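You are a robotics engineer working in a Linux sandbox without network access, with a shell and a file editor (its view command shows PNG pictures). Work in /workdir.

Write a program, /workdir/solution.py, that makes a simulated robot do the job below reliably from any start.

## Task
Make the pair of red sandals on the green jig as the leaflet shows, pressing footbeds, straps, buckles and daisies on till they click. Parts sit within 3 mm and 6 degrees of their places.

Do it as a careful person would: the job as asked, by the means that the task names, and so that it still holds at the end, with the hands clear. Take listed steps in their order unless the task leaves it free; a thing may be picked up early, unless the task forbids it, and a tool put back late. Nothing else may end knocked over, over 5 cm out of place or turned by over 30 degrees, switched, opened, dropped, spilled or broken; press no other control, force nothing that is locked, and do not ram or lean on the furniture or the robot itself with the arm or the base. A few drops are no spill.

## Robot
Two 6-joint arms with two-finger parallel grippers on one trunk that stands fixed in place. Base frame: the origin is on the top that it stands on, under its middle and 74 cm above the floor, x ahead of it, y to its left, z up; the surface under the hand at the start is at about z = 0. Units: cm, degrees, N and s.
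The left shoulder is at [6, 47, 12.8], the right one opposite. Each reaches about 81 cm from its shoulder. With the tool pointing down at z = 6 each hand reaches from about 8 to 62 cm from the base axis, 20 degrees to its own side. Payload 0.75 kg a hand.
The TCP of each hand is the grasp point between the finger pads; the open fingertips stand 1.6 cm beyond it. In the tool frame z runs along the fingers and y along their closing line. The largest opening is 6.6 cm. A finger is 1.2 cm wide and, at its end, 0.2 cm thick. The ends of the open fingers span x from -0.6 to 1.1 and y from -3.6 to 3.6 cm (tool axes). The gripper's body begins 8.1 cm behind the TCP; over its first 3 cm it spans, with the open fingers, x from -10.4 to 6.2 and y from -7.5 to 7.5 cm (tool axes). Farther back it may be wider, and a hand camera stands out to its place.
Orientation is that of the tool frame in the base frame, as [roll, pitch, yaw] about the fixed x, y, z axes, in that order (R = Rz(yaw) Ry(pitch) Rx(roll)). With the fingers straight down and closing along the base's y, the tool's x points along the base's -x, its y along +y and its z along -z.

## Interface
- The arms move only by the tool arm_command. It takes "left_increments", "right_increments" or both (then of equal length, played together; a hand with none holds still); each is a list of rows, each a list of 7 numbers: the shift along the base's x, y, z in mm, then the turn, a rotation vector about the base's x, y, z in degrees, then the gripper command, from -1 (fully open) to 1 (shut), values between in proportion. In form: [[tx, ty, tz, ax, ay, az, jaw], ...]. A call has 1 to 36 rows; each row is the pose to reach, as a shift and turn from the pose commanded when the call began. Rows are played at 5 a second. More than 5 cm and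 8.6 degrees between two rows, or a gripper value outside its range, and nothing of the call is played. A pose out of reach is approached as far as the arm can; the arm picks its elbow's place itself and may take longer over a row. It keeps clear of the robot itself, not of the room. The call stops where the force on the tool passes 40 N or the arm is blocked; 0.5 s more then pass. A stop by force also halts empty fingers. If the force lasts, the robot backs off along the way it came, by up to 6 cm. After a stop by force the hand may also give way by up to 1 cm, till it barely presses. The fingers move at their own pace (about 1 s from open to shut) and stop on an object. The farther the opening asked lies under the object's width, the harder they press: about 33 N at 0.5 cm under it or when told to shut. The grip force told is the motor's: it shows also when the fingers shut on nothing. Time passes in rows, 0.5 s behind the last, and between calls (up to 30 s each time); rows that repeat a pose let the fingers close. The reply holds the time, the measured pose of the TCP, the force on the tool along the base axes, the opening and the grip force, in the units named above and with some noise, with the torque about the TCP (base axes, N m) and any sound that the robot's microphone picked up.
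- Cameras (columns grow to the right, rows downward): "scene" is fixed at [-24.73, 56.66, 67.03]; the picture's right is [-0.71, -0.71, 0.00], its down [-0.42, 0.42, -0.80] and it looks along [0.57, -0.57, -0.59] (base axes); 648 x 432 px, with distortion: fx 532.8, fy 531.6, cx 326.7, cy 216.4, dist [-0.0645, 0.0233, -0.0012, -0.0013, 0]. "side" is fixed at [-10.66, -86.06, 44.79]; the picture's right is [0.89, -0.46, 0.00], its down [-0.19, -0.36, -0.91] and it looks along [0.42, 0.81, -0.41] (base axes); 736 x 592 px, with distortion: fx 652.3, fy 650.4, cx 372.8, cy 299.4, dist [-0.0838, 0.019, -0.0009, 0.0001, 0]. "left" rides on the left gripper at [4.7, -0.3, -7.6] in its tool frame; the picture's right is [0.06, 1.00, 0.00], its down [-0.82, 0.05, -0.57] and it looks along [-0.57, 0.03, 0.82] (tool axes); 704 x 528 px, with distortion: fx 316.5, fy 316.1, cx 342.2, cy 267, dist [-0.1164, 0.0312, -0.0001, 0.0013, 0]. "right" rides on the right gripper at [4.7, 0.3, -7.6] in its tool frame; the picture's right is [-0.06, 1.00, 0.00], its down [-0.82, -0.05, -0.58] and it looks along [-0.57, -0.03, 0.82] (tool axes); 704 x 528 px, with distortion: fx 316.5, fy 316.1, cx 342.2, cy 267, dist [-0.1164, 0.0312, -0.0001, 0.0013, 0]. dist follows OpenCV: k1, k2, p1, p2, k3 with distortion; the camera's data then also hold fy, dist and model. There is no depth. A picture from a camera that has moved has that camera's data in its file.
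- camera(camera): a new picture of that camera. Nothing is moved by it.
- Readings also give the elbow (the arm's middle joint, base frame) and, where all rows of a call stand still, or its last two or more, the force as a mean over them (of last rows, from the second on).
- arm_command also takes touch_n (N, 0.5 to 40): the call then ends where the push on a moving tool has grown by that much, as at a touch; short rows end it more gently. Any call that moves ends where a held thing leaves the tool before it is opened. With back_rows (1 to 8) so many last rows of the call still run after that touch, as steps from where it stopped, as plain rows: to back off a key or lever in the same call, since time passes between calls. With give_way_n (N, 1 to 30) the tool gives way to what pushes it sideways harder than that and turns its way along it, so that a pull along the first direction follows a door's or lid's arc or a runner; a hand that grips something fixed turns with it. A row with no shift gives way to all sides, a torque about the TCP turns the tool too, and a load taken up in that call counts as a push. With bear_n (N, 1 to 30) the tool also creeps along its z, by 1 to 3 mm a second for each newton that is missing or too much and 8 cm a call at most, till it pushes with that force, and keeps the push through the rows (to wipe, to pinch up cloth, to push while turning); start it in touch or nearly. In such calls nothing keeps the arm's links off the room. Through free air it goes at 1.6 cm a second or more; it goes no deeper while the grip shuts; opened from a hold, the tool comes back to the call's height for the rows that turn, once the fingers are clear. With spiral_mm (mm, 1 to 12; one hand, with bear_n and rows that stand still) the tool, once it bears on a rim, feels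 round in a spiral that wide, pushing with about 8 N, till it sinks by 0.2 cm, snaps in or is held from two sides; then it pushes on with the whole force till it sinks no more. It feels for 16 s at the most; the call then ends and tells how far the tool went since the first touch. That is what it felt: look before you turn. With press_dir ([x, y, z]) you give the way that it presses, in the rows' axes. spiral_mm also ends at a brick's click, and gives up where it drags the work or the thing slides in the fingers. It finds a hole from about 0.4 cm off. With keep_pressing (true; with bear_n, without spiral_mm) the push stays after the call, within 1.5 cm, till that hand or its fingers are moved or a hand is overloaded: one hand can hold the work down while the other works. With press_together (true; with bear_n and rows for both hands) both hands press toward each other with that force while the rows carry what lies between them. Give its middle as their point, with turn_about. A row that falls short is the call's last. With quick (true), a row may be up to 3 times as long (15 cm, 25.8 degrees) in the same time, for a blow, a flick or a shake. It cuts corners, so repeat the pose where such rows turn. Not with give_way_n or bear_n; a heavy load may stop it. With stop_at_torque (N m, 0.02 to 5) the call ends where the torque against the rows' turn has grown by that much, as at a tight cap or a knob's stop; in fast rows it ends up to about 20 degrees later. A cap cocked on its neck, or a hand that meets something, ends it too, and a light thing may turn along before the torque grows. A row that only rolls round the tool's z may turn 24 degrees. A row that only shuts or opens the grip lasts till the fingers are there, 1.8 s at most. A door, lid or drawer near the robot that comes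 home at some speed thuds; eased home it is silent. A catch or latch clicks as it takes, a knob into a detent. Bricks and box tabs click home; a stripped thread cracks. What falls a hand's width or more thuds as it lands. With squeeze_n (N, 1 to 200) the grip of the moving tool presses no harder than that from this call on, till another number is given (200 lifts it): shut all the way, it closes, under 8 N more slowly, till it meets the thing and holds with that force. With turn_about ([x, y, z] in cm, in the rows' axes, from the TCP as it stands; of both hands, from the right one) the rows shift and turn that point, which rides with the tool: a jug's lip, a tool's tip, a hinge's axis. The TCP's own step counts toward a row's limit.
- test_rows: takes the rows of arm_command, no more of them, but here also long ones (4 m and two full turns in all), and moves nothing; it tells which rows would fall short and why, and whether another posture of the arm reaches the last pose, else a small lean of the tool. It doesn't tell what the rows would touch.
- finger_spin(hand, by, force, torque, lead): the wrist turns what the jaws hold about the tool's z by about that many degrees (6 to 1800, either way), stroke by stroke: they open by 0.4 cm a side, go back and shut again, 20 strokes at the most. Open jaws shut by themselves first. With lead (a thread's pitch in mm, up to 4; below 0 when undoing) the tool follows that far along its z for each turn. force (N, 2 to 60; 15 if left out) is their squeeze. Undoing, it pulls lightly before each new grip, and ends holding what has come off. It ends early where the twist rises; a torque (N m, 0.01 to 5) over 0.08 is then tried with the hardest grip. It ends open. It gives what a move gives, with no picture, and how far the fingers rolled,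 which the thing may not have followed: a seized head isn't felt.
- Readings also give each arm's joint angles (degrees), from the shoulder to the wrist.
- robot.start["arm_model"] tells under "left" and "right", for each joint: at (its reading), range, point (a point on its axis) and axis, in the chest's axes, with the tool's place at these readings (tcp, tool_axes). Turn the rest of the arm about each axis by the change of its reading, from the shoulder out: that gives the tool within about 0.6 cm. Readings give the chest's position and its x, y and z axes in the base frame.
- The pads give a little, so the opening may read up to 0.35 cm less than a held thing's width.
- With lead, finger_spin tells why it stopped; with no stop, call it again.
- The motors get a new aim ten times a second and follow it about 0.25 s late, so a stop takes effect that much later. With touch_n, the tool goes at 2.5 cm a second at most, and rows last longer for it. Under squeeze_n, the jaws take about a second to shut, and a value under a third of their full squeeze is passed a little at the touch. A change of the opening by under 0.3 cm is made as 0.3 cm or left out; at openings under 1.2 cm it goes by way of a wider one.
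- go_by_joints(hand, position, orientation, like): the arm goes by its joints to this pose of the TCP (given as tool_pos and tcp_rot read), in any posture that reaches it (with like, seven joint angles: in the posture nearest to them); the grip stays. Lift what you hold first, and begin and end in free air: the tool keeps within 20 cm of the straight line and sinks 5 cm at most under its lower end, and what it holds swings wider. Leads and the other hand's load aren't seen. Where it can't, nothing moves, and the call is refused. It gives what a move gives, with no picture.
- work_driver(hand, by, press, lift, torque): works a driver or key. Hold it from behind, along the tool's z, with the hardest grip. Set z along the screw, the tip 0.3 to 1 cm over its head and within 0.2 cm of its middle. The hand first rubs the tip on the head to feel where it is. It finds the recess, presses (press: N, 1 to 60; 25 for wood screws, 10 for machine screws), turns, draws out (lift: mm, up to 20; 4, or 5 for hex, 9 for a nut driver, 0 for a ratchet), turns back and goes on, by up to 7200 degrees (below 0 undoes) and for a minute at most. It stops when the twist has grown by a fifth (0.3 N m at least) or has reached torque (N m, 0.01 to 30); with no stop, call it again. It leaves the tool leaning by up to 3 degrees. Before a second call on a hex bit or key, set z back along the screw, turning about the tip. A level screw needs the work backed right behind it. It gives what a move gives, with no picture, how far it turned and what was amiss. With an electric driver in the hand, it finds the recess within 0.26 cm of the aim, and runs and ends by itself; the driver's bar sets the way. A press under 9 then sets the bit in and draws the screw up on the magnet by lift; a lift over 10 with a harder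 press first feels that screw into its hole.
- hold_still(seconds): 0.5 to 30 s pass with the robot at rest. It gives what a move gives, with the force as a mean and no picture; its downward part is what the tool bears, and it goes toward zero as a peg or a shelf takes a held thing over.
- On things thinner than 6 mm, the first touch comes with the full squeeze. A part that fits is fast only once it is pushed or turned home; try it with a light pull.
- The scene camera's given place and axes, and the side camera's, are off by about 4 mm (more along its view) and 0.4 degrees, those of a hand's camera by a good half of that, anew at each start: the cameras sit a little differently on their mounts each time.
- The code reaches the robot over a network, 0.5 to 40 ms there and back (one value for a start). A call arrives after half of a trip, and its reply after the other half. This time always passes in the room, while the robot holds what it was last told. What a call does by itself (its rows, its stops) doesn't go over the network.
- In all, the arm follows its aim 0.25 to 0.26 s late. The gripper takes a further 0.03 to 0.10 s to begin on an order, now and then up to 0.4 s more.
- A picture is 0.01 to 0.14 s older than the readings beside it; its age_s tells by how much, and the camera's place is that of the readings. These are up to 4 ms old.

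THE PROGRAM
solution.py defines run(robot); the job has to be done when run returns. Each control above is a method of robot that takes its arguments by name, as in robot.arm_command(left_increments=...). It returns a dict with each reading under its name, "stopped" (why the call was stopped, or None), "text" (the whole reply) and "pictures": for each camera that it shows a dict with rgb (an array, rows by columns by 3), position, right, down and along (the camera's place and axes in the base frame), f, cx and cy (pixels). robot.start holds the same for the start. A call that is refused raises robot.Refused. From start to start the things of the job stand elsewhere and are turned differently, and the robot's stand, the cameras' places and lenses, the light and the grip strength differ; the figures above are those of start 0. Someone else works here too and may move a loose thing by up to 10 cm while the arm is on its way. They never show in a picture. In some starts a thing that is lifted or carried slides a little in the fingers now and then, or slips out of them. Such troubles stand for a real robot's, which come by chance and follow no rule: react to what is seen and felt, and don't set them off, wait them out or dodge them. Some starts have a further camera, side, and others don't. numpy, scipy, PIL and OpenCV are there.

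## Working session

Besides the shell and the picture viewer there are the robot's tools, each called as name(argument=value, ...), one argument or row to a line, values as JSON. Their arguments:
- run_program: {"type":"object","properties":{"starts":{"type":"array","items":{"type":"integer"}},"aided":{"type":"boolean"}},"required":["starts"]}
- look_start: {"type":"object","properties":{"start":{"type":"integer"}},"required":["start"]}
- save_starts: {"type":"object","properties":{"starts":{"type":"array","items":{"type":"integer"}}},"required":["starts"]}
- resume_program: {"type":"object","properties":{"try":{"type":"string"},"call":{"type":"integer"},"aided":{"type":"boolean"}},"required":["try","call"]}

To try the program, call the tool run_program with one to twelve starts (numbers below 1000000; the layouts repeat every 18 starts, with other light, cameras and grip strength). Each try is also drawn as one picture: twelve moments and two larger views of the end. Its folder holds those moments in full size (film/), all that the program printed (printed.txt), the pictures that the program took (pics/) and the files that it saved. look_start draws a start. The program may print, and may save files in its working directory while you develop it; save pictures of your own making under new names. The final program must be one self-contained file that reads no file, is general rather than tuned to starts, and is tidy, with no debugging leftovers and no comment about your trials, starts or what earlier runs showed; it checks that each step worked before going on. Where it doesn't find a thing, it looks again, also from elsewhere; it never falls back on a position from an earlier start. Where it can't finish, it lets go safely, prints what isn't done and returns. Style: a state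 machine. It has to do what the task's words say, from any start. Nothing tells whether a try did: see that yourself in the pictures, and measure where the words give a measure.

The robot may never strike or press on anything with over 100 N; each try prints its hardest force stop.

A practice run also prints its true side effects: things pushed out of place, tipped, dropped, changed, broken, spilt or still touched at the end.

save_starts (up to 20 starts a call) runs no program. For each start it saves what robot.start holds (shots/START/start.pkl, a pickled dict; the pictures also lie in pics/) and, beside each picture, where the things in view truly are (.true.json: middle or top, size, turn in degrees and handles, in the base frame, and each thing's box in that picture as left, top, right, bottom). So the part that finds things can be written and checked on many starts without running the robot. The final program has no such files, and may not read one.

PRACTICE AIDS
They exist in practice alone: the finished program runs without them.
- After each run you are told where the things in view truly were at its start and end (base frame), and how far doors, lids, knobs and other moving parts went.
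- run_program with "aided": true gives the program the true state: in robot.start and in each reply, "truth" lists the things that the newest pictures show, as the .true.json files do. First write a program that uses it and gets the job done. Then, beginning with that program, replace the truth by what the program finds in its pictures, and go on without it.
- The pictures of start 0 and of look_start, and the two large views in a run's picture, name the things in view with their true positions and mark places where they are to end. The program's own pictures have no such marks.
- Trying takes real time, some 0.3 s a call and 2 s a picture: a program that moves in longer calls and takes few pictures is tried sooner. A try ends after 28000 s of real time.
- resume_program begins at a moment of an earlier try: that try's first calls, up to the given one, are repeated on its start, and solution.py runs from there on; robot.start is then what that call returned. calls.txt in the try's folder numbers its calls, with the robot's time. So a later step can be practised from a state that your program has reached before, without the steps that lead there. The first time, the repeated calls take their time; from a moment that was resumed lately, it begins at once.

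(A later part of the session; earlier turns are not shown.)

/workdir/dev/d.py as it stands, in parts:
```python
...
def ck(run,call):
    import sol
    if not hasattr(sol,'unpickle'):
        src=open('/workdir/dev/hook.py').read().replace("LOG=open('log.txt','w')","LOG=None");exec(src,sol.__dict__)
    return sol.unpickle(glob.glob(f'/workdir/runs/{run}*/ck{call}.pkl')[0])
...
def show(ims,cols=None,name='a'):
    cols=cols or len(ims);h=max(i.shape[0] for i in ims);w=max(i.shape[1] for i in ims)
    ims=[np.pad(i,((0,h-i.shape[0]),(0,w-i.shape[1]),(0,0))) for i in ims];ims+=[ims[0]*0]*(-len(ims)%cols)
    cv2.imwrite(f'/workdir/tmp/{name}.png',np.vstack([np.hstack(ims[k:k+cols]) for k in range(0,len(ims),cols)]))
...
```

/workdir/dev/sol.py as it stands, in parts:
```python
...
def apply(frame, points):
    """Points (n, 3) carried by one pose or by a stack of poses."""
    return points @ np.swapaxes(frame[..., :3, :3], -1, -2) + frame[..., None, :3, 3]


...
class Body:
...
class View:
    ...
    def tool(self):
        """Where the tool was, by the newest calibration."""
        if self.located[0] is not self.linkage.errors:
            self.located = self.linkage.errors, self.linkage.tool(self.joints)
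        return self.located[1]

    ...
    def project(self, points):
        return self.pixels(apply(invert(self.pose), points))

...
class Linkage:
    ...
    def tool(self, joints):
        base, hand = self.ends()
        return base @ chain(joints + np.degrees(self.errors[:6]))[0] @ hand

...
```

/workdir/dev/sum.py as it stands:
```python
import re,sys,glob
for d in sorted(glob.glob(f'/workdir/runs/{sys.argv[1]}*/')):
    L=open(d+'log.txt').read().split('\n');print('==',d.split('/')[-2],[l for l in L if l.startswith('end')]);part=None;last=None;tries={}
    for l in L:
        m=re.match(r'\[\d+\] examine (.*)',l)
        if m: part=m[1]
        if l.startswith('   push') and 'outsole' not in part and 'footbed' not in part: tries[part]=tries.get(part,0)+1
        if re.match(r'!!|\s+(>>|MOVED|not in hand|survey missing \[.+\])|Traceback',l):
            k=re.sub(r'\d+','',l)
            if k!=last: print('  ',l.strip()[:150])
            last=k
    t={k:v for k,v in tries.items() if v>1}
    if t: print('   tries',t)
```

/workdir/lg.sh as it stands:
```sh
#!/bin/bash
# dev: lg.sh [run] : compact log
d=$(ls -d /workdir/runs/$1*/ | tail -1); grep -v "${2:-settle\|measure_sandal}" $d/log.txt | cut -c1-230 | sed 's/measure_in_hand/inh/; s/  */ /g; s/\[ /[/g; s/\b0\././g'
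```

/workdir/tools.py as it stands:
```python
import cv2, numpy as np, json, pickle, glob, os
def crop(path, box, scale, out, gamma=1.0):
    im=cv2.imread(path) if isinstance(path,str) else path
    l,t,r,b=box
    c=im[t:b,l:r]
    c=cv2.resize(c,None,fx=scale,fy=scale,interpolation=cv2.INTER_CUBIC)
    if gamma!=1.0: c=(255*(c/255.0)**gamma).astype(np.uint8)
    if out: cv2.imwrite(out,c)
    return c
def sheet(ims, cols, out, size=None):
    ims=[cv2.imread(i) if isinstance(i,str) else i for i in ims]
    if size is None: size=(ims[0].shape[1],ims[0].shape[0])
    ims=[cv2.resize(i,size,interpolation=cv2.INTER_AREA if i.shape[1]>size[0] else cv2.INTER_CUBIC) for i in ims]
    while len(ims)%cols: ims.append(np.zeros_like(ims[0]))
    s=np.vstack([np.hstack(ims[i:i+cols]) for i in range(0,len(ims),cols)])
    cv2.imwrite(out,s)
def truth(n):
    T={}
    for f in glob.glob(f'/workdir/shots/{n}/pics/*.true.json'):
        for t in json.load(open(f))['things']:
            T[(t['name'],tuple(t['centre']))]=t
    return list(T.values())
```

run_program(
  starts=[198,199,200,201,202,203],
  aided=true,
)

```text
start 198: the program ran to its end; ended at 1386 s after 921 calls; force stops 0; side effects: none; picture: runs/023_start198/film.png
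truly, at the start (base frame, cm): sandal jig middle [35.4, -5.0, 1.3], turned -90.0 degrees; left child outsole middle [40.2, 14.0, 2.3], turned -90.0 degrees; right child outsole middle [40.2, -24.0, 2.3], turned -90.0 degrees; left child footbed middle [42.2, 24.4, 2.4], turned -78.0 degrees; heel strap middle [25.3, 15.4, 3.1], turned 5.0 degrees; left instep strap middle [27.1, 23.7, 1.9], turned 22.0 degrees; buckle middle [23.2, 10.1, 1.2], turned -27.0 degrees; left toe strap middle [28.6, 35.8, 1.3], turned -175.0 degrees; daisy button middle [40.9, 34.6, 1.3], turned -117.0 degrees; right child footbed middle [40.2, -33.7, 2.4], turned -90.0 degrees; heel strap middle [26.7, -24.7, 3.1], turned 87.0 degrees; right instep strap middle [25.0, -33.0, 1.9], turned 18.0 degrees; buckle middle [45.9, -42.1, 1.2], turned -173.0 degrees; right toe strap middle [21.4, -43.9, 1.3], turned -116.0 degrees; daisy button middle [34.8, -43.0, 1.3], turned 73.0 degrees; left sandal board middle [36.0, 22.5, 0.8], turned -90.0 degrees
truly, at the end (base frame, cm): sandal jig middle [35.4, -5.0, 1.3], turned -90.0 degrees; left child outsole middle [35.6, 0.4, 2.6], turned -90.0 degrees; right child outsole middle [35.6, -10.4, 2.6], turned -90.0 degrees; left child footbed middle [35.6, 0.4, 3.7], turned -90.0 degrees; heel strap middle [29.5, 0.4, 5.7], turned -90.0 degrees; left instep strap middle [35.1, 0.5, 6.1], turned -90.0 degrees; buckle middle [35.1, 0.8, 8.7], turned 91.0 degrees; left toe strap middle [39.2, 0.4, 5.6], turned -90.0 degrees; daisy button middle [39.2, 0.7, 7.7], turned 89.0 degrees; right child footbed middle [35.6, -10.4, 3.7], turned -90.0 degrees; heel strap middle [29.5, -10.5, 5.7], turned -90.0 degrees; right instep strap middle [35.1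, -10.5, 6.1], turned -90.0 degrees; buckle middle [35.1, -10.8, 8.8], turned -92.0 degrees; right toe strap middle [39.2, -10.4, 5.5], turned -89.0 degrees; daisy button middle [39.2, -10.7, 7.7], turned 92.0 degrees; right sandal board middle [36.0, -32.5, 0.8], turned -90.0 degrees
right buckle: it has shifted in the fingers
right daisy: it has been moved
right daisy: it is not where it was
Both sandals are made.

start 199: the program ran to its end; ended at 1368 s after 906 calls; force stops 0; side effects: none; picture: runs/023_start199/film.png
truly, at the start (base frame, cm): sandal jig middle [35.4, 0.0, 1.3], turned -90.0 degrees; left child outsole middle [39.9, 20.1, 2.3], turned -90.0 degrees; right child outsole middle [40.2, -19.0, 2.3], turned -90.0 degrees; left child footbed middle [39.9, 29.8, 2.4], turned -90.0 degrees; heel strap middle [25.9, 20.1, 3.1], turned -90.0 degrees; left instep strap middle [26.7, 29.0, 1.9], turned -123.0 degrees; buckle middle [33.2, 38.1, 1.2], turned -90.0 degrees; left toe strap middle [39.7, 37.6, 1.6], turned 83.0 degrees; daisy button middle [22.5, 39.2, 1.3], turned 175.0 degrees; right child footbed middle [37.4, -32.0, 2.3], turned -44.0 degrees; heel strap middle [26.2, -19.0, 3.1], turned -90.0 degrees; right instep strap middle [26.5, -27.5, 3.4], turned -90.0 degrees; right toe strap middle [13.7, -29.3, 0.8], turned 45.0 degrees; daisy button middle [48.2, -38.3, 1.3], turned -48.0 degrees; left sandal board middle [35.7, 28.6, 0.8], turned -90.0 degrees; right sandal board middle [36.0, -27.5, 0.8], turned -90.0 degrees
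truly, at the end (base frame, cm): sandal jig middle [35.4, 0.0, 1.3], turned -90.0 degrees; left child outsole middle [35.8, 5.4, 2.6], turned -90.0 degrees; right child outsole middle [35.8, -5.4, 2.6], turned -91.0 degrees; left child footbed middle [35.8, 5.4, 3.7], turned -90.0 degrees; heel strap middle [29.7, 5.4, 5.7], turned -89.0 degrees; left instep strap middle [35.3, 5.5, 6.1], turned -90.0 degrees; buckle middle [35.3, 5.8, 8.7], turned -90.0 degrees; left toe strap middle [39.4, 5.4, 5.6], turned -90.0 degrees; daisy button middle [39.4, 5.7, 7.7], turned -90.0 degrees; right child footbed middle [35.8, -5.4, 3.7], turned -91.0 degrees; heel strap middle [29.7, -5.3, 5.7], turned -92.0 degrees; right instep strap middle [35.3, -5.5, 6.1], turned -92.0 degrees; buckle middle [35.3, -5.8, 8.7], turned 90.0 degrees; right toe strap middle [39.4, -5.4, 5.5], turned -92.0 degrees; daisy button middle [39.4, -5.7, 7.7], turned 0.0 degrees; left sandal board middle [35.7, 28.6, 0.8], turned -90.0 degrees
right buckle: it is not where it was
Both sandals are made.

start 200: the program ran to its end; ended at 1724 s after 1133 calls; force stops 0; side effects: none; picture: runs/023_start200/film.png
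truly, at the start (base frame, cm): sandal jig middle [30.4, 5.0, 1.3], turned -90.0 degrees; left child outsole middle [35.2, 24.0, 2.3], turned -90.0 degrees; right child outsole middle [35.2, -14.0, 2.3], turned -90.0 degrees; left child footbed middle [35.2, 33.7, 2.4], turned -90.0 degrees; heel strap middle [21.5, 23.7, 3.1], turned 107.0 degrees; left instep strap middle [20.6, 29.4, 1.9], turned -19.0 degrees; buckle middle [18.7, 37.8, 1.2], turned -94.0 degrees; left toe strap middle [22.0, 46.1, 1.3], turned -132.0 degrees; daisy button middle [33.2, 43.2, 1.3], turned 102.0 degrees; right child footbed middle [35.2, -23.7, 2.4], turned -90.0 degrees; heel strap middle [19.4, -12.1, 3.1], turned -171.0 degrees; right instep strap middle [21.9, -19.5, 1.9], turned 91.0 degrees; buckle middle [39.7, -35.3, 1.1], turned 56.0 degrees; right toe strap middle [0.4, -24.3, 0.8], turned -89.0 degrees; daisy button middle [44.0, -31.1, 1.3], turned -107.0 degrees; right sandal board middle [31.0, -22.5, 0.8], turned -90.0 degrees
truly, at the end (base frame, cm): sandal jig middle [30.4, 5.0, 1.3], turned -90.0 degrees; left child outsole middle [30.8, 10.3, 2.6], turned -88.0 degrees; right child outsole middle [30.8, -0.3, 2.6], turned -91.0 degrees; left child footbed middle [30.8, 10.3, 3.7], turned -89.0 degrees; heel strap middle [24.7, 10.2, 5.7], turned -89.0 degrees; left instep strap middle [30.3, 10.4, 6.1], turned -89.0 degrees; buckle middle [30.3, 10.7, 8.7], turned 91.0 degrees; left toe strap middle [34.4, 10.4, 5.6], turned -89.0 degrees; daisy button middle [34.4, 10.7, 7.7], turned 39.0 degrees; right child footbed middle [30.8, -0.3, 3.7], turned -91.0 degrees; heel strap middle [24.7, -0.3, 5.7], turned -91.0 degrees; right instep strap middle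 [30.3, -0.4, 6.1], turned -91.0 degrees; buckle middle [30.3, -0.7, 8.7], turned 90.0 degrees; right toe strap middle [34.4, -0.4, 5.5], turned -91.0 degrees; daisy button middle [34.4, -0.7, 7.7], turned 44.0 degrees; left sandal board middle [31.0, 32.6, 0.8], turned -90.0 degrees
right buckle: it has shifted in the fingers
right buckle: it is not seen in the fingers
Both sandals are made.

start 201: the program ran to its end; ended at 1384 s after 918 calls; force stops 0; side effects: none; picture: runs/023_start201/film.png
truly, at the start (base frame, cm): sandal jig middle [30.4, 5.0, 1.3], turned -90.0 degrees; left child outsole middle [35.2, 24.0, 2.3], turned -90.0 degrees; right child outsole middle [35.2, -14.0, 2.3], turned -90.0 degrees; left child footbed middle [35.2, 33.7, 2.4], turned -90.0 degrees; heel strap middle [22.5, 20.7, 2.9], turned -107.0 degrees; left instep strap middle [21.3, 36.9, 1.9], turned 25.0 degrees; buckle middle [42.2, 43.0, 1.2], turned 65.0 degrees; left toe strap middle [22.2, 45.9, 1.3], turned -106.0 degrees; daisy button middle [38.2, 42.6, 1.3], turned -96.0 degrees; right child footbed middle [35.2, -23.7, 2.4], turned -90.0 degrees; heel strap middle [20.8, -11.3, 3.1], turned -119.0 degrees; right instep strap middle [21.5, -22.5, 3.4], turned -90.0 degrees; buckle middle [42.8, -32.3, 1.2], turned 129.0 degrees; right toe strap middle [8.6, -32.9, 0.8], turned -167.0 degrees; daisy button middle [29.0, -31.2, 1.3], turned 36.0 degrees; right sandal board middle [31.0, -22.5, 0.8], turned -90.0 degrees
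truly, at the end (base frame, cm): sandal jig middle [30.4, 5.0, 1.3], turned -90.0 degrees; left child outsole middle [30.7, 10.4, 2.6], turned -89.0 degrees; right child outsole middle [30.7, -0.5, 2.6], turned -91.0 degrees; left child footbed middle [30.7, 10.4, 3.7], turned -89.0 degrees; heel strap middle [24.6, 10.3, 5.7], turned -89.0 degrees; left instep strap middle [30.2, 10.5, 6.1], turned -89.0 degrees; buckle middle [30.2, 10.8, 8.7], turned 92.0 degrees; left toe strap middle [34.3, 10.4, 5.6], turned -89.0 degrees; daisy button middle [34.3, 10.7, 7.7], turned 9.0 degrees; right child footbed middle [30.7, -0.5, 3.7], turned -91.0 degrees; heel strap middle [24.5, -0.4, 5.7], turned -91.0 degrees; right instep strap middle [30.1, -0.6, 6.1], turned -91.0 degrees; buckle middle [30.1, -0.9, 8.7], turned -89.0 degrees; right toe strap middle [34.2, -0.5, 5.5], turned -91.0 degrees; daisy button middle [34.2, -0.8, 7.7], turned -179.0 degrees; left sandal board middle [31.1, 32.5, 0.8], turned -90.0 degrees
left buckle: it has shifted in the fingers
right buckle: it is not where it was
right buckle: it has shifted in the fingers
Both sandals are made.

start 202: the program ran to its end; ended at 1627 s after 1059 calls; force stops 0; side effects: none; picture: runs/023_start202/film.png
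truly, at the start (base frame, cm): sandal jig middle [35.4, 0.0, 1.3], turned -90.0 degrees; left child outsole middle [40.2, 19.0, 2.3], turned -90.0 degrees; right child outsole middle [40.2, -19.0, 2.3], turned -90.0 degrees; left child footbed middle [40.2, 28.7, 2.4], turned -90.0 degrees; heel strap middle [24.1, 16.9, 3.1], turned -15.0 degrees; left instep strap middle [27.2, 26.6, 1.9], turned -113.0 degrees; buckle middle [22.2, 35.2, 1.2], turned -163.0 degrees; left toe strap middle [33.2, 36.6, 1.6], turned -62.0 degrees; daisy button middle [47.6, 37.5, 1.3], turned 75.0 degrees; right child footbed middle [40.2, -28.7, 2.4], turned -90.0 degrees; heel strap middle [26.2, -19.0, 3.1], turned -90.0 degrees; right instep strap middle [26.8, -27.3, 1.9], turned -40.0 degrees; buckle middle [42.5, -35.7, 1.2], turned 130.0 degrees; right toe strap middle [17.5, -35.3, 0.8], turned 65.0 degrees; daisy button middle [38.4, -40.7, 0.9], turned -178.0 degrees; right sandal board middle [36.0, -27.5, 0.8], turned -90.0 degrees
truly, at the end (base frame, cm): sandal jig middle [35.5, 0.0, 1.3], turned -90.0 degrees; left child outsole middle [35.8, 5.4, 2.6], turned -89.0 degrees; right child outsole middle [35.8, -5.3, 2.6], turned -91.0 degrees; left child footbed middle [35.8, 5.4, 3.7], turned -89.0 degrees; heel strap middle [29.7, 5.3, 5.7], turned -89.0 degrees; left instep strap middle [35.3, 5.4, 6.1], turned -89.0 degrees; buckle middle [35.3, 5.7, 8.7], turned -89.0 degrees; left toe strap middle [39.4, 5.4, 5.6], turned -89.0 degrees; daisy button middle [39.4, 5.7, 7.7], turned -90.0 degrees; right child footbed middle [35.8, -5.3, 3.7], turned -91.0 degrees; heel strap middle [29.7, -5.3, 5.7], turned -91.0 degrees; right instep strap middle [35.3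, -5.4, 6.1], turned -90.0 degrees; buckle middle [35.3, -5.7, 8.7], turned -89.0 degrees; right toe strap middle [39.4, -5.3, 5.5], turned -90.0 degrees; daisy button middle [39.4, -5.6, 7.7], turned 44.0 degrees; right sandal board middle [36.0, -27.5, 0.8], turned -90.0 degrees
left buckle: it has shifted in the fingers
left buckle: no place for it as it is held
left buckle: it is not seen in the fingers
right buckle: it has shifted in the fingers
Both sandals are made.

start 203: the program ran to its end; ended at 1459 s after 975 calls; force stops 0; side effects: none; picture: runs/023_start203/film.png
truly, at the start (base frame, cm): sandal jig middle [30.4, 5.0, 1.3], turned -90.0 degrees; left child outsole middle [35.2, 24.0, 2.3], turned -90.0 degrees; right child outsole middle [35.2, -14.0, 2.3], turned -90.0 degrees; left child footbed middle [36.3, 36.2, 2.4], turned -112.0 degrees; heel strap middle [21.1, 22.8, 3.1], turned 141.0 degrees; left instep strap middle [21.5, 32.5, 3.4], turned -90.0 degrees; buckle middle [28.6, 43.6, 1.2], turned -130.0 degrees; left toe strap middle [24.4, 46.3, 1.4], turned 100.0 degrees; daisy button middle [33.6, 44.8, 1.3], turned -136.0 degrees; right child footbed middle [35.2, -23.7, 2.4], turned -90.0 degrees; heel strap middle [21.2, -14.0, 3.1], turned -90.0 degrees; right instep strap middle [21.0, -25.4, 1.9], turned 15.0 degrees; buckle middle [41.2, -33.6, 1.2], turned -140.0 degrees; right toe strap middle [7.3, -25.6, 0.8], turned 58.0 degrees; daisy button middle [29.7, -31.0, 1.3], turned -118.0 degrees; left sandal board middle [31.0, 32.5, 0.8], turned -90.0 degrees
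truly, at the end (base frame, cm): sandal jig middle [30.5, 5.0, 1.3], turned -90.0 degrees; left child outsole middle [30.7, 10.5, 2.6], turned -90.0 degrees; right child outsole middle [30.7, -0.5, 2.6], turned -90.0 degrees; left child footbed middle [30.7, 10.5, 3.7], turned -90.0 degrees; heel strap middle [24.6, 10.5, 5.7], turned -90.0 degrees; left instep strap middle [30.2, 10.5, 6.1], turned -90.0 degrees; buckle middle [34.4, 33.0, 2.0], turned 54.0 degrees; left toe strap middle [34.3, 10.4, 5.6], turned -90.0 degrees; daisy button middle [33.7, 44.8, 1.3], turned -136.0 degrees; right child footbed middle [30.7, -0.5, 3.7], turned -90.0 degrees; heel strap middle [24.6, -0.5, 5.7], turned -90.0 degrees; right instep strap middle [30.2, -0.6, 6.1], turned -90.0 degrees; buckle middle [41.2, -33.6, 1.2], turned -140.0 degrees; right toe strap middle [34.3, -0.4, 5.5], turned -90.0 degrees; daisy button middle [29.7, -31.0, 1.3], turned -118.0 degrees; left sandal board middle [31.1, 32.5, 0.8], turned -90.0 degrees
left toe strap: it is not where it was
left buckle: it has been moved
left buckle: it has been moved
left buckle: it has been moved
left buckle: it is not where it was
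left buckle: it is not found
left buckle: it is not found
left buckle: it is not found
Not done: left buckle, right buckle, left daisy, right daisy
```

```bash
cd /workdir; python dev/sum.py 023; for s in 198 200 202 203; do echo == $s; ./lg.sh 023_start$s | awk '/examine left buckle/{p=1} p' | grep -v "^\[" | cut -c1-140 | head -42; done
```

```text
== 023_start198 ['end 921 1386.2 cpu 144 MB 305 missing []']
   !! [772] carry right buckle: Setback it has shifted in the fingers
   >> 794  pop
   !! [859] approach right daisy: Setback it has been moved
   !! [866] examine right daisy: Setback it is not where it was
== 023_start199 ['end 906 1367.9 cpu 144 MB 359 missing []']
   survey missing ['right buckle']
   !! [771] examine right buckle: Setback it is not where it was
== 023_start200 ['end 1133 1723.6 cpu 160 MB 386 missing []']
   !! [801] carry right buckle: Setback it has shifted in the fingers
   not in hand 0.29/0.40
   !! [858] carry right buckle: Setback it is not seen in the fingers
   tries {'right buckle': 7}
== 023_start201 ['end 918 1383.8 cpu 141 MB 353 missing []']
   !! [669] carry left buckle: Setback it has shifted in the fingers
   !! [706] examine right buckle: Setback it is not where it was
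   !! [797] carry right buckle: Setback it has shifted in the fingers
== 023_start202 ['end 1059 1626.6 cpu 162 MB 372 missing []']
   !! [702] carry left buckle: Setback it has shifted in the fingers
   !! [702] carry left buckle: Setback no place for it as it is held
   not in hand 0.26/0.38
   !! [855] seat left buckle: Setback it is not seen in the fingers
   !! [924] carry right buckle: Setback it has shifted in the fingers
   tries {'left buckle': 4}
== 023_start203 ["end 975 1459.1 cpu 199 MB 379 missing ['left buckle', 'right buckle', 'left daisy', 'right daisy']"]
   !! [485] examine left toe strap: Setback it is not where it was
   !! [702] approach left buckle: Setback it has been moved
   !! [733] examine left buckle: Setback it is not where it was
   !! [819] search left buckle: Setback it is not found
== 198
 examine .58 f0.84 true [23.2, 10.1, 1.2] y-27.0 t0 me [23.28 9.99 1. ] y153 t0
 choose_step left w2.4 tilt 23>22 True
 measure_load .62/.77 [-.33 -.01 -.03 -1.13 8.5 -1.17] o2.32
 choose_step left w2.4 tilt 22>14 True
 measure_load .88 [.21 -.01 -.31 -.05 -4.74 -.27] o2.32
 measure_load .56/.58 [.3 -.02 -.3 -.27 -8.76 .1 ] o2.32
 push [.02 .04 .37] 4:9/.24 7:10/.23 10:18/.14 [-.06 -.05 .28] SNAP
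 inspect .67 [-.1 .03 -.11 2.64 1.92 .39] sandal [-.15 -.05 -.43] true [35.2, .9, 8.7] y90.0 t0 me [35.16 .7 8.72] y-91 t0
 examine .66 f0.88 true [45.9, -42.1, 1.2] y-173.0 t0 me [45.51 -42.61 1.27] y7 t0
 choose_step right w1.9 tilt 23>23 True
 measure_load .54/.65 [.05 .01 .09 .39 -3.09 -.36] o1.8
 measure_load .58/.71 [-.27 -.01 .35 -.86 9.63 -.96] o1.8
!! [772] carry right buckle: Setback it has shifted in the fingers
 choose_step right w1.9 tilt 26>13 True
 measure_load .60/.65 [. -.04 -.02 -.4 -.15 .02] o1.8
 measure_load .67/.67 [.03 -.03 -.07 -.43 -.64 .38] o1.8
 >> 794 pop
 push [-.01 .06 .35] 4:12/.34 7:14/.33 10:21/.33 13:20/.27 16:24/.18 19:27/.14 22:28/-.09 25:30/-.57 [.01 .05 -.42] SNAP
 inspect .67 [-.01 .01 .06 -1.48 3.01 -3.7 ] sandal [.07 -.14 .78] true [35.1, -10.9, 8.8] y-92.0 t0 me [34.96 -11.24 8.72] y90 t0
 examine .88 f0.86 true [41.1, 34.8, 1.3] y-117.0 t0 me [41.35 34.57 1.24] y108 t0
 choose_step left w1.9 tilt 22>23 True
 measure_load .77 [-.01 . -.02 .1 .65 .09] o1.84
 measure_load .82 [.01 -. -.05 .02 -.46 .27] o1.84
 measure_load .83 [.01 -. -.04 .1 -.29 .24] o1.84
 push [.05 -.04 .32] 4:7/.05 [-.06 -.01 .05] SNAP
 inspect .95 [.01 -.1 -.06 .01 .51 -.23] sandal [-.01 -.15 .1 ] true [39.2, .7, 7.7] y89.0 t0 me [39.19 .41 7.75] y-45 t0
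 examine .89 f0.92 true [34.8, -43.0, 1.3] y73.0 t0 me [34.4 -43.39 1.28] y-108 t0
 choose_step right w1.9 tilt 22>23 True
!! [859] approach right daisy: Setback it has been moved
!! [866] examine right daisy: Setback it is not where it was
 examine .90 f0.92 true [42.0, -41.9, 1.3] y71.0 t0 me [41.65 -42.31 1.25] y-155 t0
 choose_step right w1.9 tilt 22>23 True
 measure_load .78 [.03 . . -.18 -.1 -.62] o1.84
 measure_load .82 [.01 . .02 -.17 .01 -.45] o1.84
 measure_load .83 [.03 . -.01 -.26 -.09 -.58] o1.84
 push [-.06 -.03 .29] 4:8/.26 7:10/-.00 [-.04 -.01 .11] SNAP
 inspect .92 [.04 -.03 -.06 1.11 -.25 .73] sandal [.03 -.16 .25] true [39.2, -10.7, 7.7] y92.0 t0 me [39.08 -11.07 7.76] y-135 t0
end 921 1386.2 cpu 144 MB 305 missing []
== 200
 examine .63 f0.89 true [18.7, 37.8, 1.2] y-94.0 t0 me [19.02 37.8 1.25] y-95 t0
 choose_step left w2.4 tilt 22>22 True
 measure_load .57/.66 [-.29 -.01 .29 -.01 7.78 .13] o2.31
 choose_step left w2.4 tilt 22>15 True
 measure_load .74 [.17 .01 -.23 -.12 -3.75 -.31] o2.31
 measure_load .53/.62 [.15 -.01 -.2 .01 -4.12 -.55] o2.31
 push [.01 .15 .12] 4:9/.01 7:14/-.04 10:18/-.09 [.04 .11 -.09] SNAP
 inspect .72 [.14 -. -.03 -1.4 -1.84 .54] sandal [-.07 -.02 .16] true [30.2, 10.9, 8.7] y90.0 t0 me [30.33 10.75 8.72] y90 t0
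 examine .63 f0.85 true [39.7, -35.3, 1.1] y56.0 t30 me [39.54 -35.62 1.1 ] y55 t32
 choose_step right w1.9 tilt 20>23 True
 measure_load .65/.69 [-.07 -. .11 .47 9.7 -.06] o1.83
 choose_step right w1.9 tilt 17>13 True
 measure_load .50/.54 [-.02 .05 .03 .8 .44 -.03] o1.83
 measure_load .54/.54 [-.02 .06 .04 .88 .45 .04] o1.83
 push [-.05 -.05 .21] 4:8/.18 7:15/.17 10:14/.16 13:17/.14 16:20/.09 19:25/.06 22:26/.03 25:29/-.02 [-.03 -.16 -.09] -
 measure_load .42/.57 [-.01 . -.13 .41 3.09 1.07] o1.83
 measure_load .43/.52 [.01 -. -.12 .45 2.2 1.62] o1.83
 measure_load .37/.53 [-.05 -.02 -.09 -.24 4.05 .31] o1.83
 push [-.05 -.12 .25] 4:6/.28 7:10/.27 10:14/.26 13:17/.21 16:19/.19 19:22/.18 22:27/.16 25:27/.12 [-.05 -.14 .03] -
 measure_load .53/.58 [-.08 -.03 -.18 -.31 6.57 .06] o1.8
 measure_load .49/.62 [-.26 -. -.1 .44 12.91 .95] o1.8
!! [801] carry right buckle: Setback it has shifted in the fingers
 choose_step right w1.9 tilt 6>1 [14. -19. .]
 measure_load .64/.66 [.08 .01 -.05 .05 -2.18 -.4 ] o1.8
 examine .60 f0.87 true [14.2, -18.8, .4] y1.0 t0 me [14.06 -19. .3 ] y0 t0
 choose_step right w1.9 tilt 22>23 True
 measure_load .63/.69 [-.08 -.03 .6 -.47 -5.67 .39] o1.83
 choose_step right w1.9 tilt 22>28 True
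 measure_load .72 [-.08 -. .02 -.51 1.75 -.44] o1.83
 measure_load .69 [.04 .02 -.18 -.09 .43 -.48] o1.83
 push [-.05 -.08 .11] 4:9/-.14 7:14/-.14 10:18/-.14 13:20/-.13 16:21/-.17 19:24/-.26 22:28/-.40 25:26/-2.04 [-.09 -.39 -1.36] -
 measure_load .33/.41 [-.05 .05 -.02 -.07 -5.66 -.25] o1.83
 not in hand .29/.40
!! [858] carry right buckle: Setback it is not seen in the fingers
 examine .62 f0.88 true [14.4, .4, .4] y91.0 t0 me [14.42 .37 .29] y-88 t0
 choose_step left w1.9 tilt 15>15 True
 measure_load .45/.52 [-.12 -.05 .52 -.79 -3.84 .2 ] o1.83
 measure_load .53/.64 [-.15 -. .58 -.34 -2.68 -.1 ] o1.83
 measure_load .61/.63 [-.11 .01 .75 -1.43 -8.29 -.08] o1.83
 push [-.07 -.12 .21] 4:4/-.54 7:15/-.55 10:19/-.55 13:23/-.55 16:24/-.56 19:24/-.63 22:25/-.72 [-.04 -.04 -.55] -
 measure_load .55/.71 [-.37 -.02 .32 -2.28 12.98 -.67] o1.83
 choose_step left w1.9 tilt 24>3 [14. 19. .]
== 202
 examine .85 f0.54 true [22.2, 35.2, 1.2] y-163.0 t0 me [22.61 35.26 1.16] y16 t180
 choose_step left w2.4 tilt 30>60 [33. 33.4 1.75]
 measure_load .81 [.03 .05 .42 .41 -.58 -.39] o2.3
 measure_load .37/.83 [-.92 . .53 .33 53.1 -.49] o2.3
!! [702] carry left buckle: Setback it has shifted in the fingers
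 choose_step False
!! [702] carry left buckle: Setback no place for it as it is held
 examine .70 f0.79 true [32.8, 32.7, 1.2] y-180.0 t0 me [33.24 32.66 1.13] y1 t0
 choose_step left w1.9 tilt 22>23 True
 measure_load .60/.69 [-.06 . .6 -.2 -5.23 -.1 ] o1.82
 choose_step left w1.9 tilt 23>28 True
 measure_load .65/.71 [-.11 .02 .16 -.37 1. -.36] o1.82
 measure_load .72 [-.14 .01 .19 -.39 1.44 -.46] o1.82
 push [.06 .04 .07] 4:6/-.47 7:16/-.47 10:20/-.46 13:21/-.49 16:23/-.60 19:26/-.83 [.04 -.01 -.64] -
 measure_load .34/.72 [-.81 .01 -.01 -1.24 24.97 .3 ] o1.82
 choose_step left w1.9 tilt 26>3 [14. 19. .]
 measure_load .58/.68 [. -. .04 .27 -.54 -.12] o1.82
 examine .75 f0.84 true [13.4, 18.8, .4] y-179.0 t0 me [13.7 18.91 .38] y1 t0
 choose_step left w1.9 tilt 22>23 True
 measure_load .69 [-.25 .04 .7 .22 -3.07 .11] o1.82
 choose_step left w1.9 tilt 23>26 True
 measure_load .63/.70 [-.04 . -. .07 1.07 -.34] o1.82
 measure_load .70 [-.1 -. .1 -.03 1.22 -.36] o1.82
 push [.04 -.06 .07] 4:5/-.49 7:17/-.49 10:20/-.49 13:23/-.53 16:27/-.63 19:27/-.78 [.05 . -.54] -
 measure_load .42/.64 [-.6 -.03 -.39 -.9 22.19 -.19] o1.82
 choose_step left w1.9 tilt 24>3 [14. 19. .]
 measure_load .74 [.2 -. -.19 .39 -.85 -.78] o1.82
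 examine .78 f0.85 true [13.7, 18.9, .4] y180.0 t0 me [14.02 19. .31] y-0 t0
 choose_step left w1.9 tilt 22>23 True
 measure_load .71 [-.12 .04 .69 .39 -4.83 .09] o1.82
 choose_step left w1.9 tilt 23>27 True
 measure_load .68 [-.11 -. .1 -.1 1.59 .13] o1.82
 measure_load .68 [-.1 -. .08 -.18 1.55 .16] o1.82
 push [-.01 -.03 .15] 4:6/-.43 7:16/-.43 10:20/-.43 13:18/-.46 16:22/-.60 19:25/-1.00 [.18 .91 -2.03] -
 not in hand .26/.38
!! [855] seat left buckle: Setback it is not seen in the fingers
 examine .56 f0.87 true [13.9, -.5, .4] y88.0 t0 me [14.03 -.46 .25] y88 t0
 choose_step left w1.9 tilt 15>15 True
 measure_load .50/.55 [-.14 -.03 .58 -.54 .1 .11] o1.82
 measure_load .63/.64 [-.08 -.02 .44 -.94 4.4 -.71] o1.82
 measure_load .74 [-.04 -.02 .37 -1.1 4.25 -.02] o1.82
 push [-.02 .02 -.07] 4:8/-.20 7:11/-.25 10:12/-.35 [-.05 -.02 -.32] SNAP
== 203
 examine .81 f0.57 true [28.6, 43.6, 1.2] y-130.0 t0 me [29.26 43.68 1.26] y50 t180
 choose_step left w1.9 tilt 38>52 [34.8 32.66 2. ]
 measure_load .81 [.09 -.06 .11 .28 .19 -.53] o1.82
 measure_load .75 [.08 . .13 .22 .64 -.27] o1.82
 examine .42 f0.63 true [34.4, 33.0, 2.0] y54.0 t90 me [35.03 33.09 1.97] y27 t90
 choose_step left w1.9 tilt 52>38 True
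!! [702] approach left buckle: Setback it has been moved
 examine .42 f0.63 true [34.4, 33.0, 2.0] y54.0 t90 me [35.02 33.1 2. ] y47 t90
 choose_step left w1.9 tilt 52>38 True
!! [714] approach left buckle: Setback it has been moved
 examine .41 f0.64 true [34.4, 33.0, 2.0] y54.0 t90 me [35.01 33.1 2. ] y38 t90
 choose_step left w1.9 tilt 52>38 True
!! [726] approach left buckle: Setback it has been moved
!! [733] examine left buckle: Setback it is not where it was
!! [819] search left buckle: Setback it is not found
!! [895] search left buckle: Setback it is not found
!! [971] search left buckle: Setback it is not found
end 975 1459.1 cpu 199 MB 379 missing ['left buckle', 'right buckle', 'left daisy', 'right daisy']
```

```bash
cd /workdir/dev && cat > t2.py <<'EOF'
from d import *
import os,re
ims=[]
def cks(run): return sorted(int(re.findall(r'ck(\d+)\.pkl',f)[0]) for f in glob.glob(f'/workdir/runs/{run}/ck[0-9]*.pkl'))
def raw(v,b,size=330,pad=8,gamma=.8):
    uv=v.project(apply(b.pose,b.shape.corners));c=(uv.min(0)+uv.max(0))/2;half=int(np.ptp(uv,axis=0).max()/2+pad);x,y=max(int(c[0])-half,0),max(int(c[1])-half,0)
    im=np.clip(v.image*v.gains,0,255)[y:y+2*half,x:x+2*half,::-1]
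    return cv2.resize((255*(im/255)**gamma).astype(np.uint8),(size,size),interpolation=cv2.INTER_CUBIC)
if __name__=='__main__':
  for run in('023_start198','023_start202','023_start203'):
    n=0;m=0
    for c in cks(run):
        if c<620 or c>800: continue
        j=ck(run,c)
        if j.part.kind.name!='buckle': continue
        if j.in_hand is not None and n<2 and j.state.__name__ in('seat','set_down'):
            v=j.last_view;ims.append(raw(v,Body(j.part.shape,v.tool@j.in_hand)));n+=1
        if j.state.__name__=='plan' and m<2:
            ims.append(raw(j.views[m],j.part));m+=1
  show(ims[:12],4)
EOF
python t2.py
```

```text
(no output)
```

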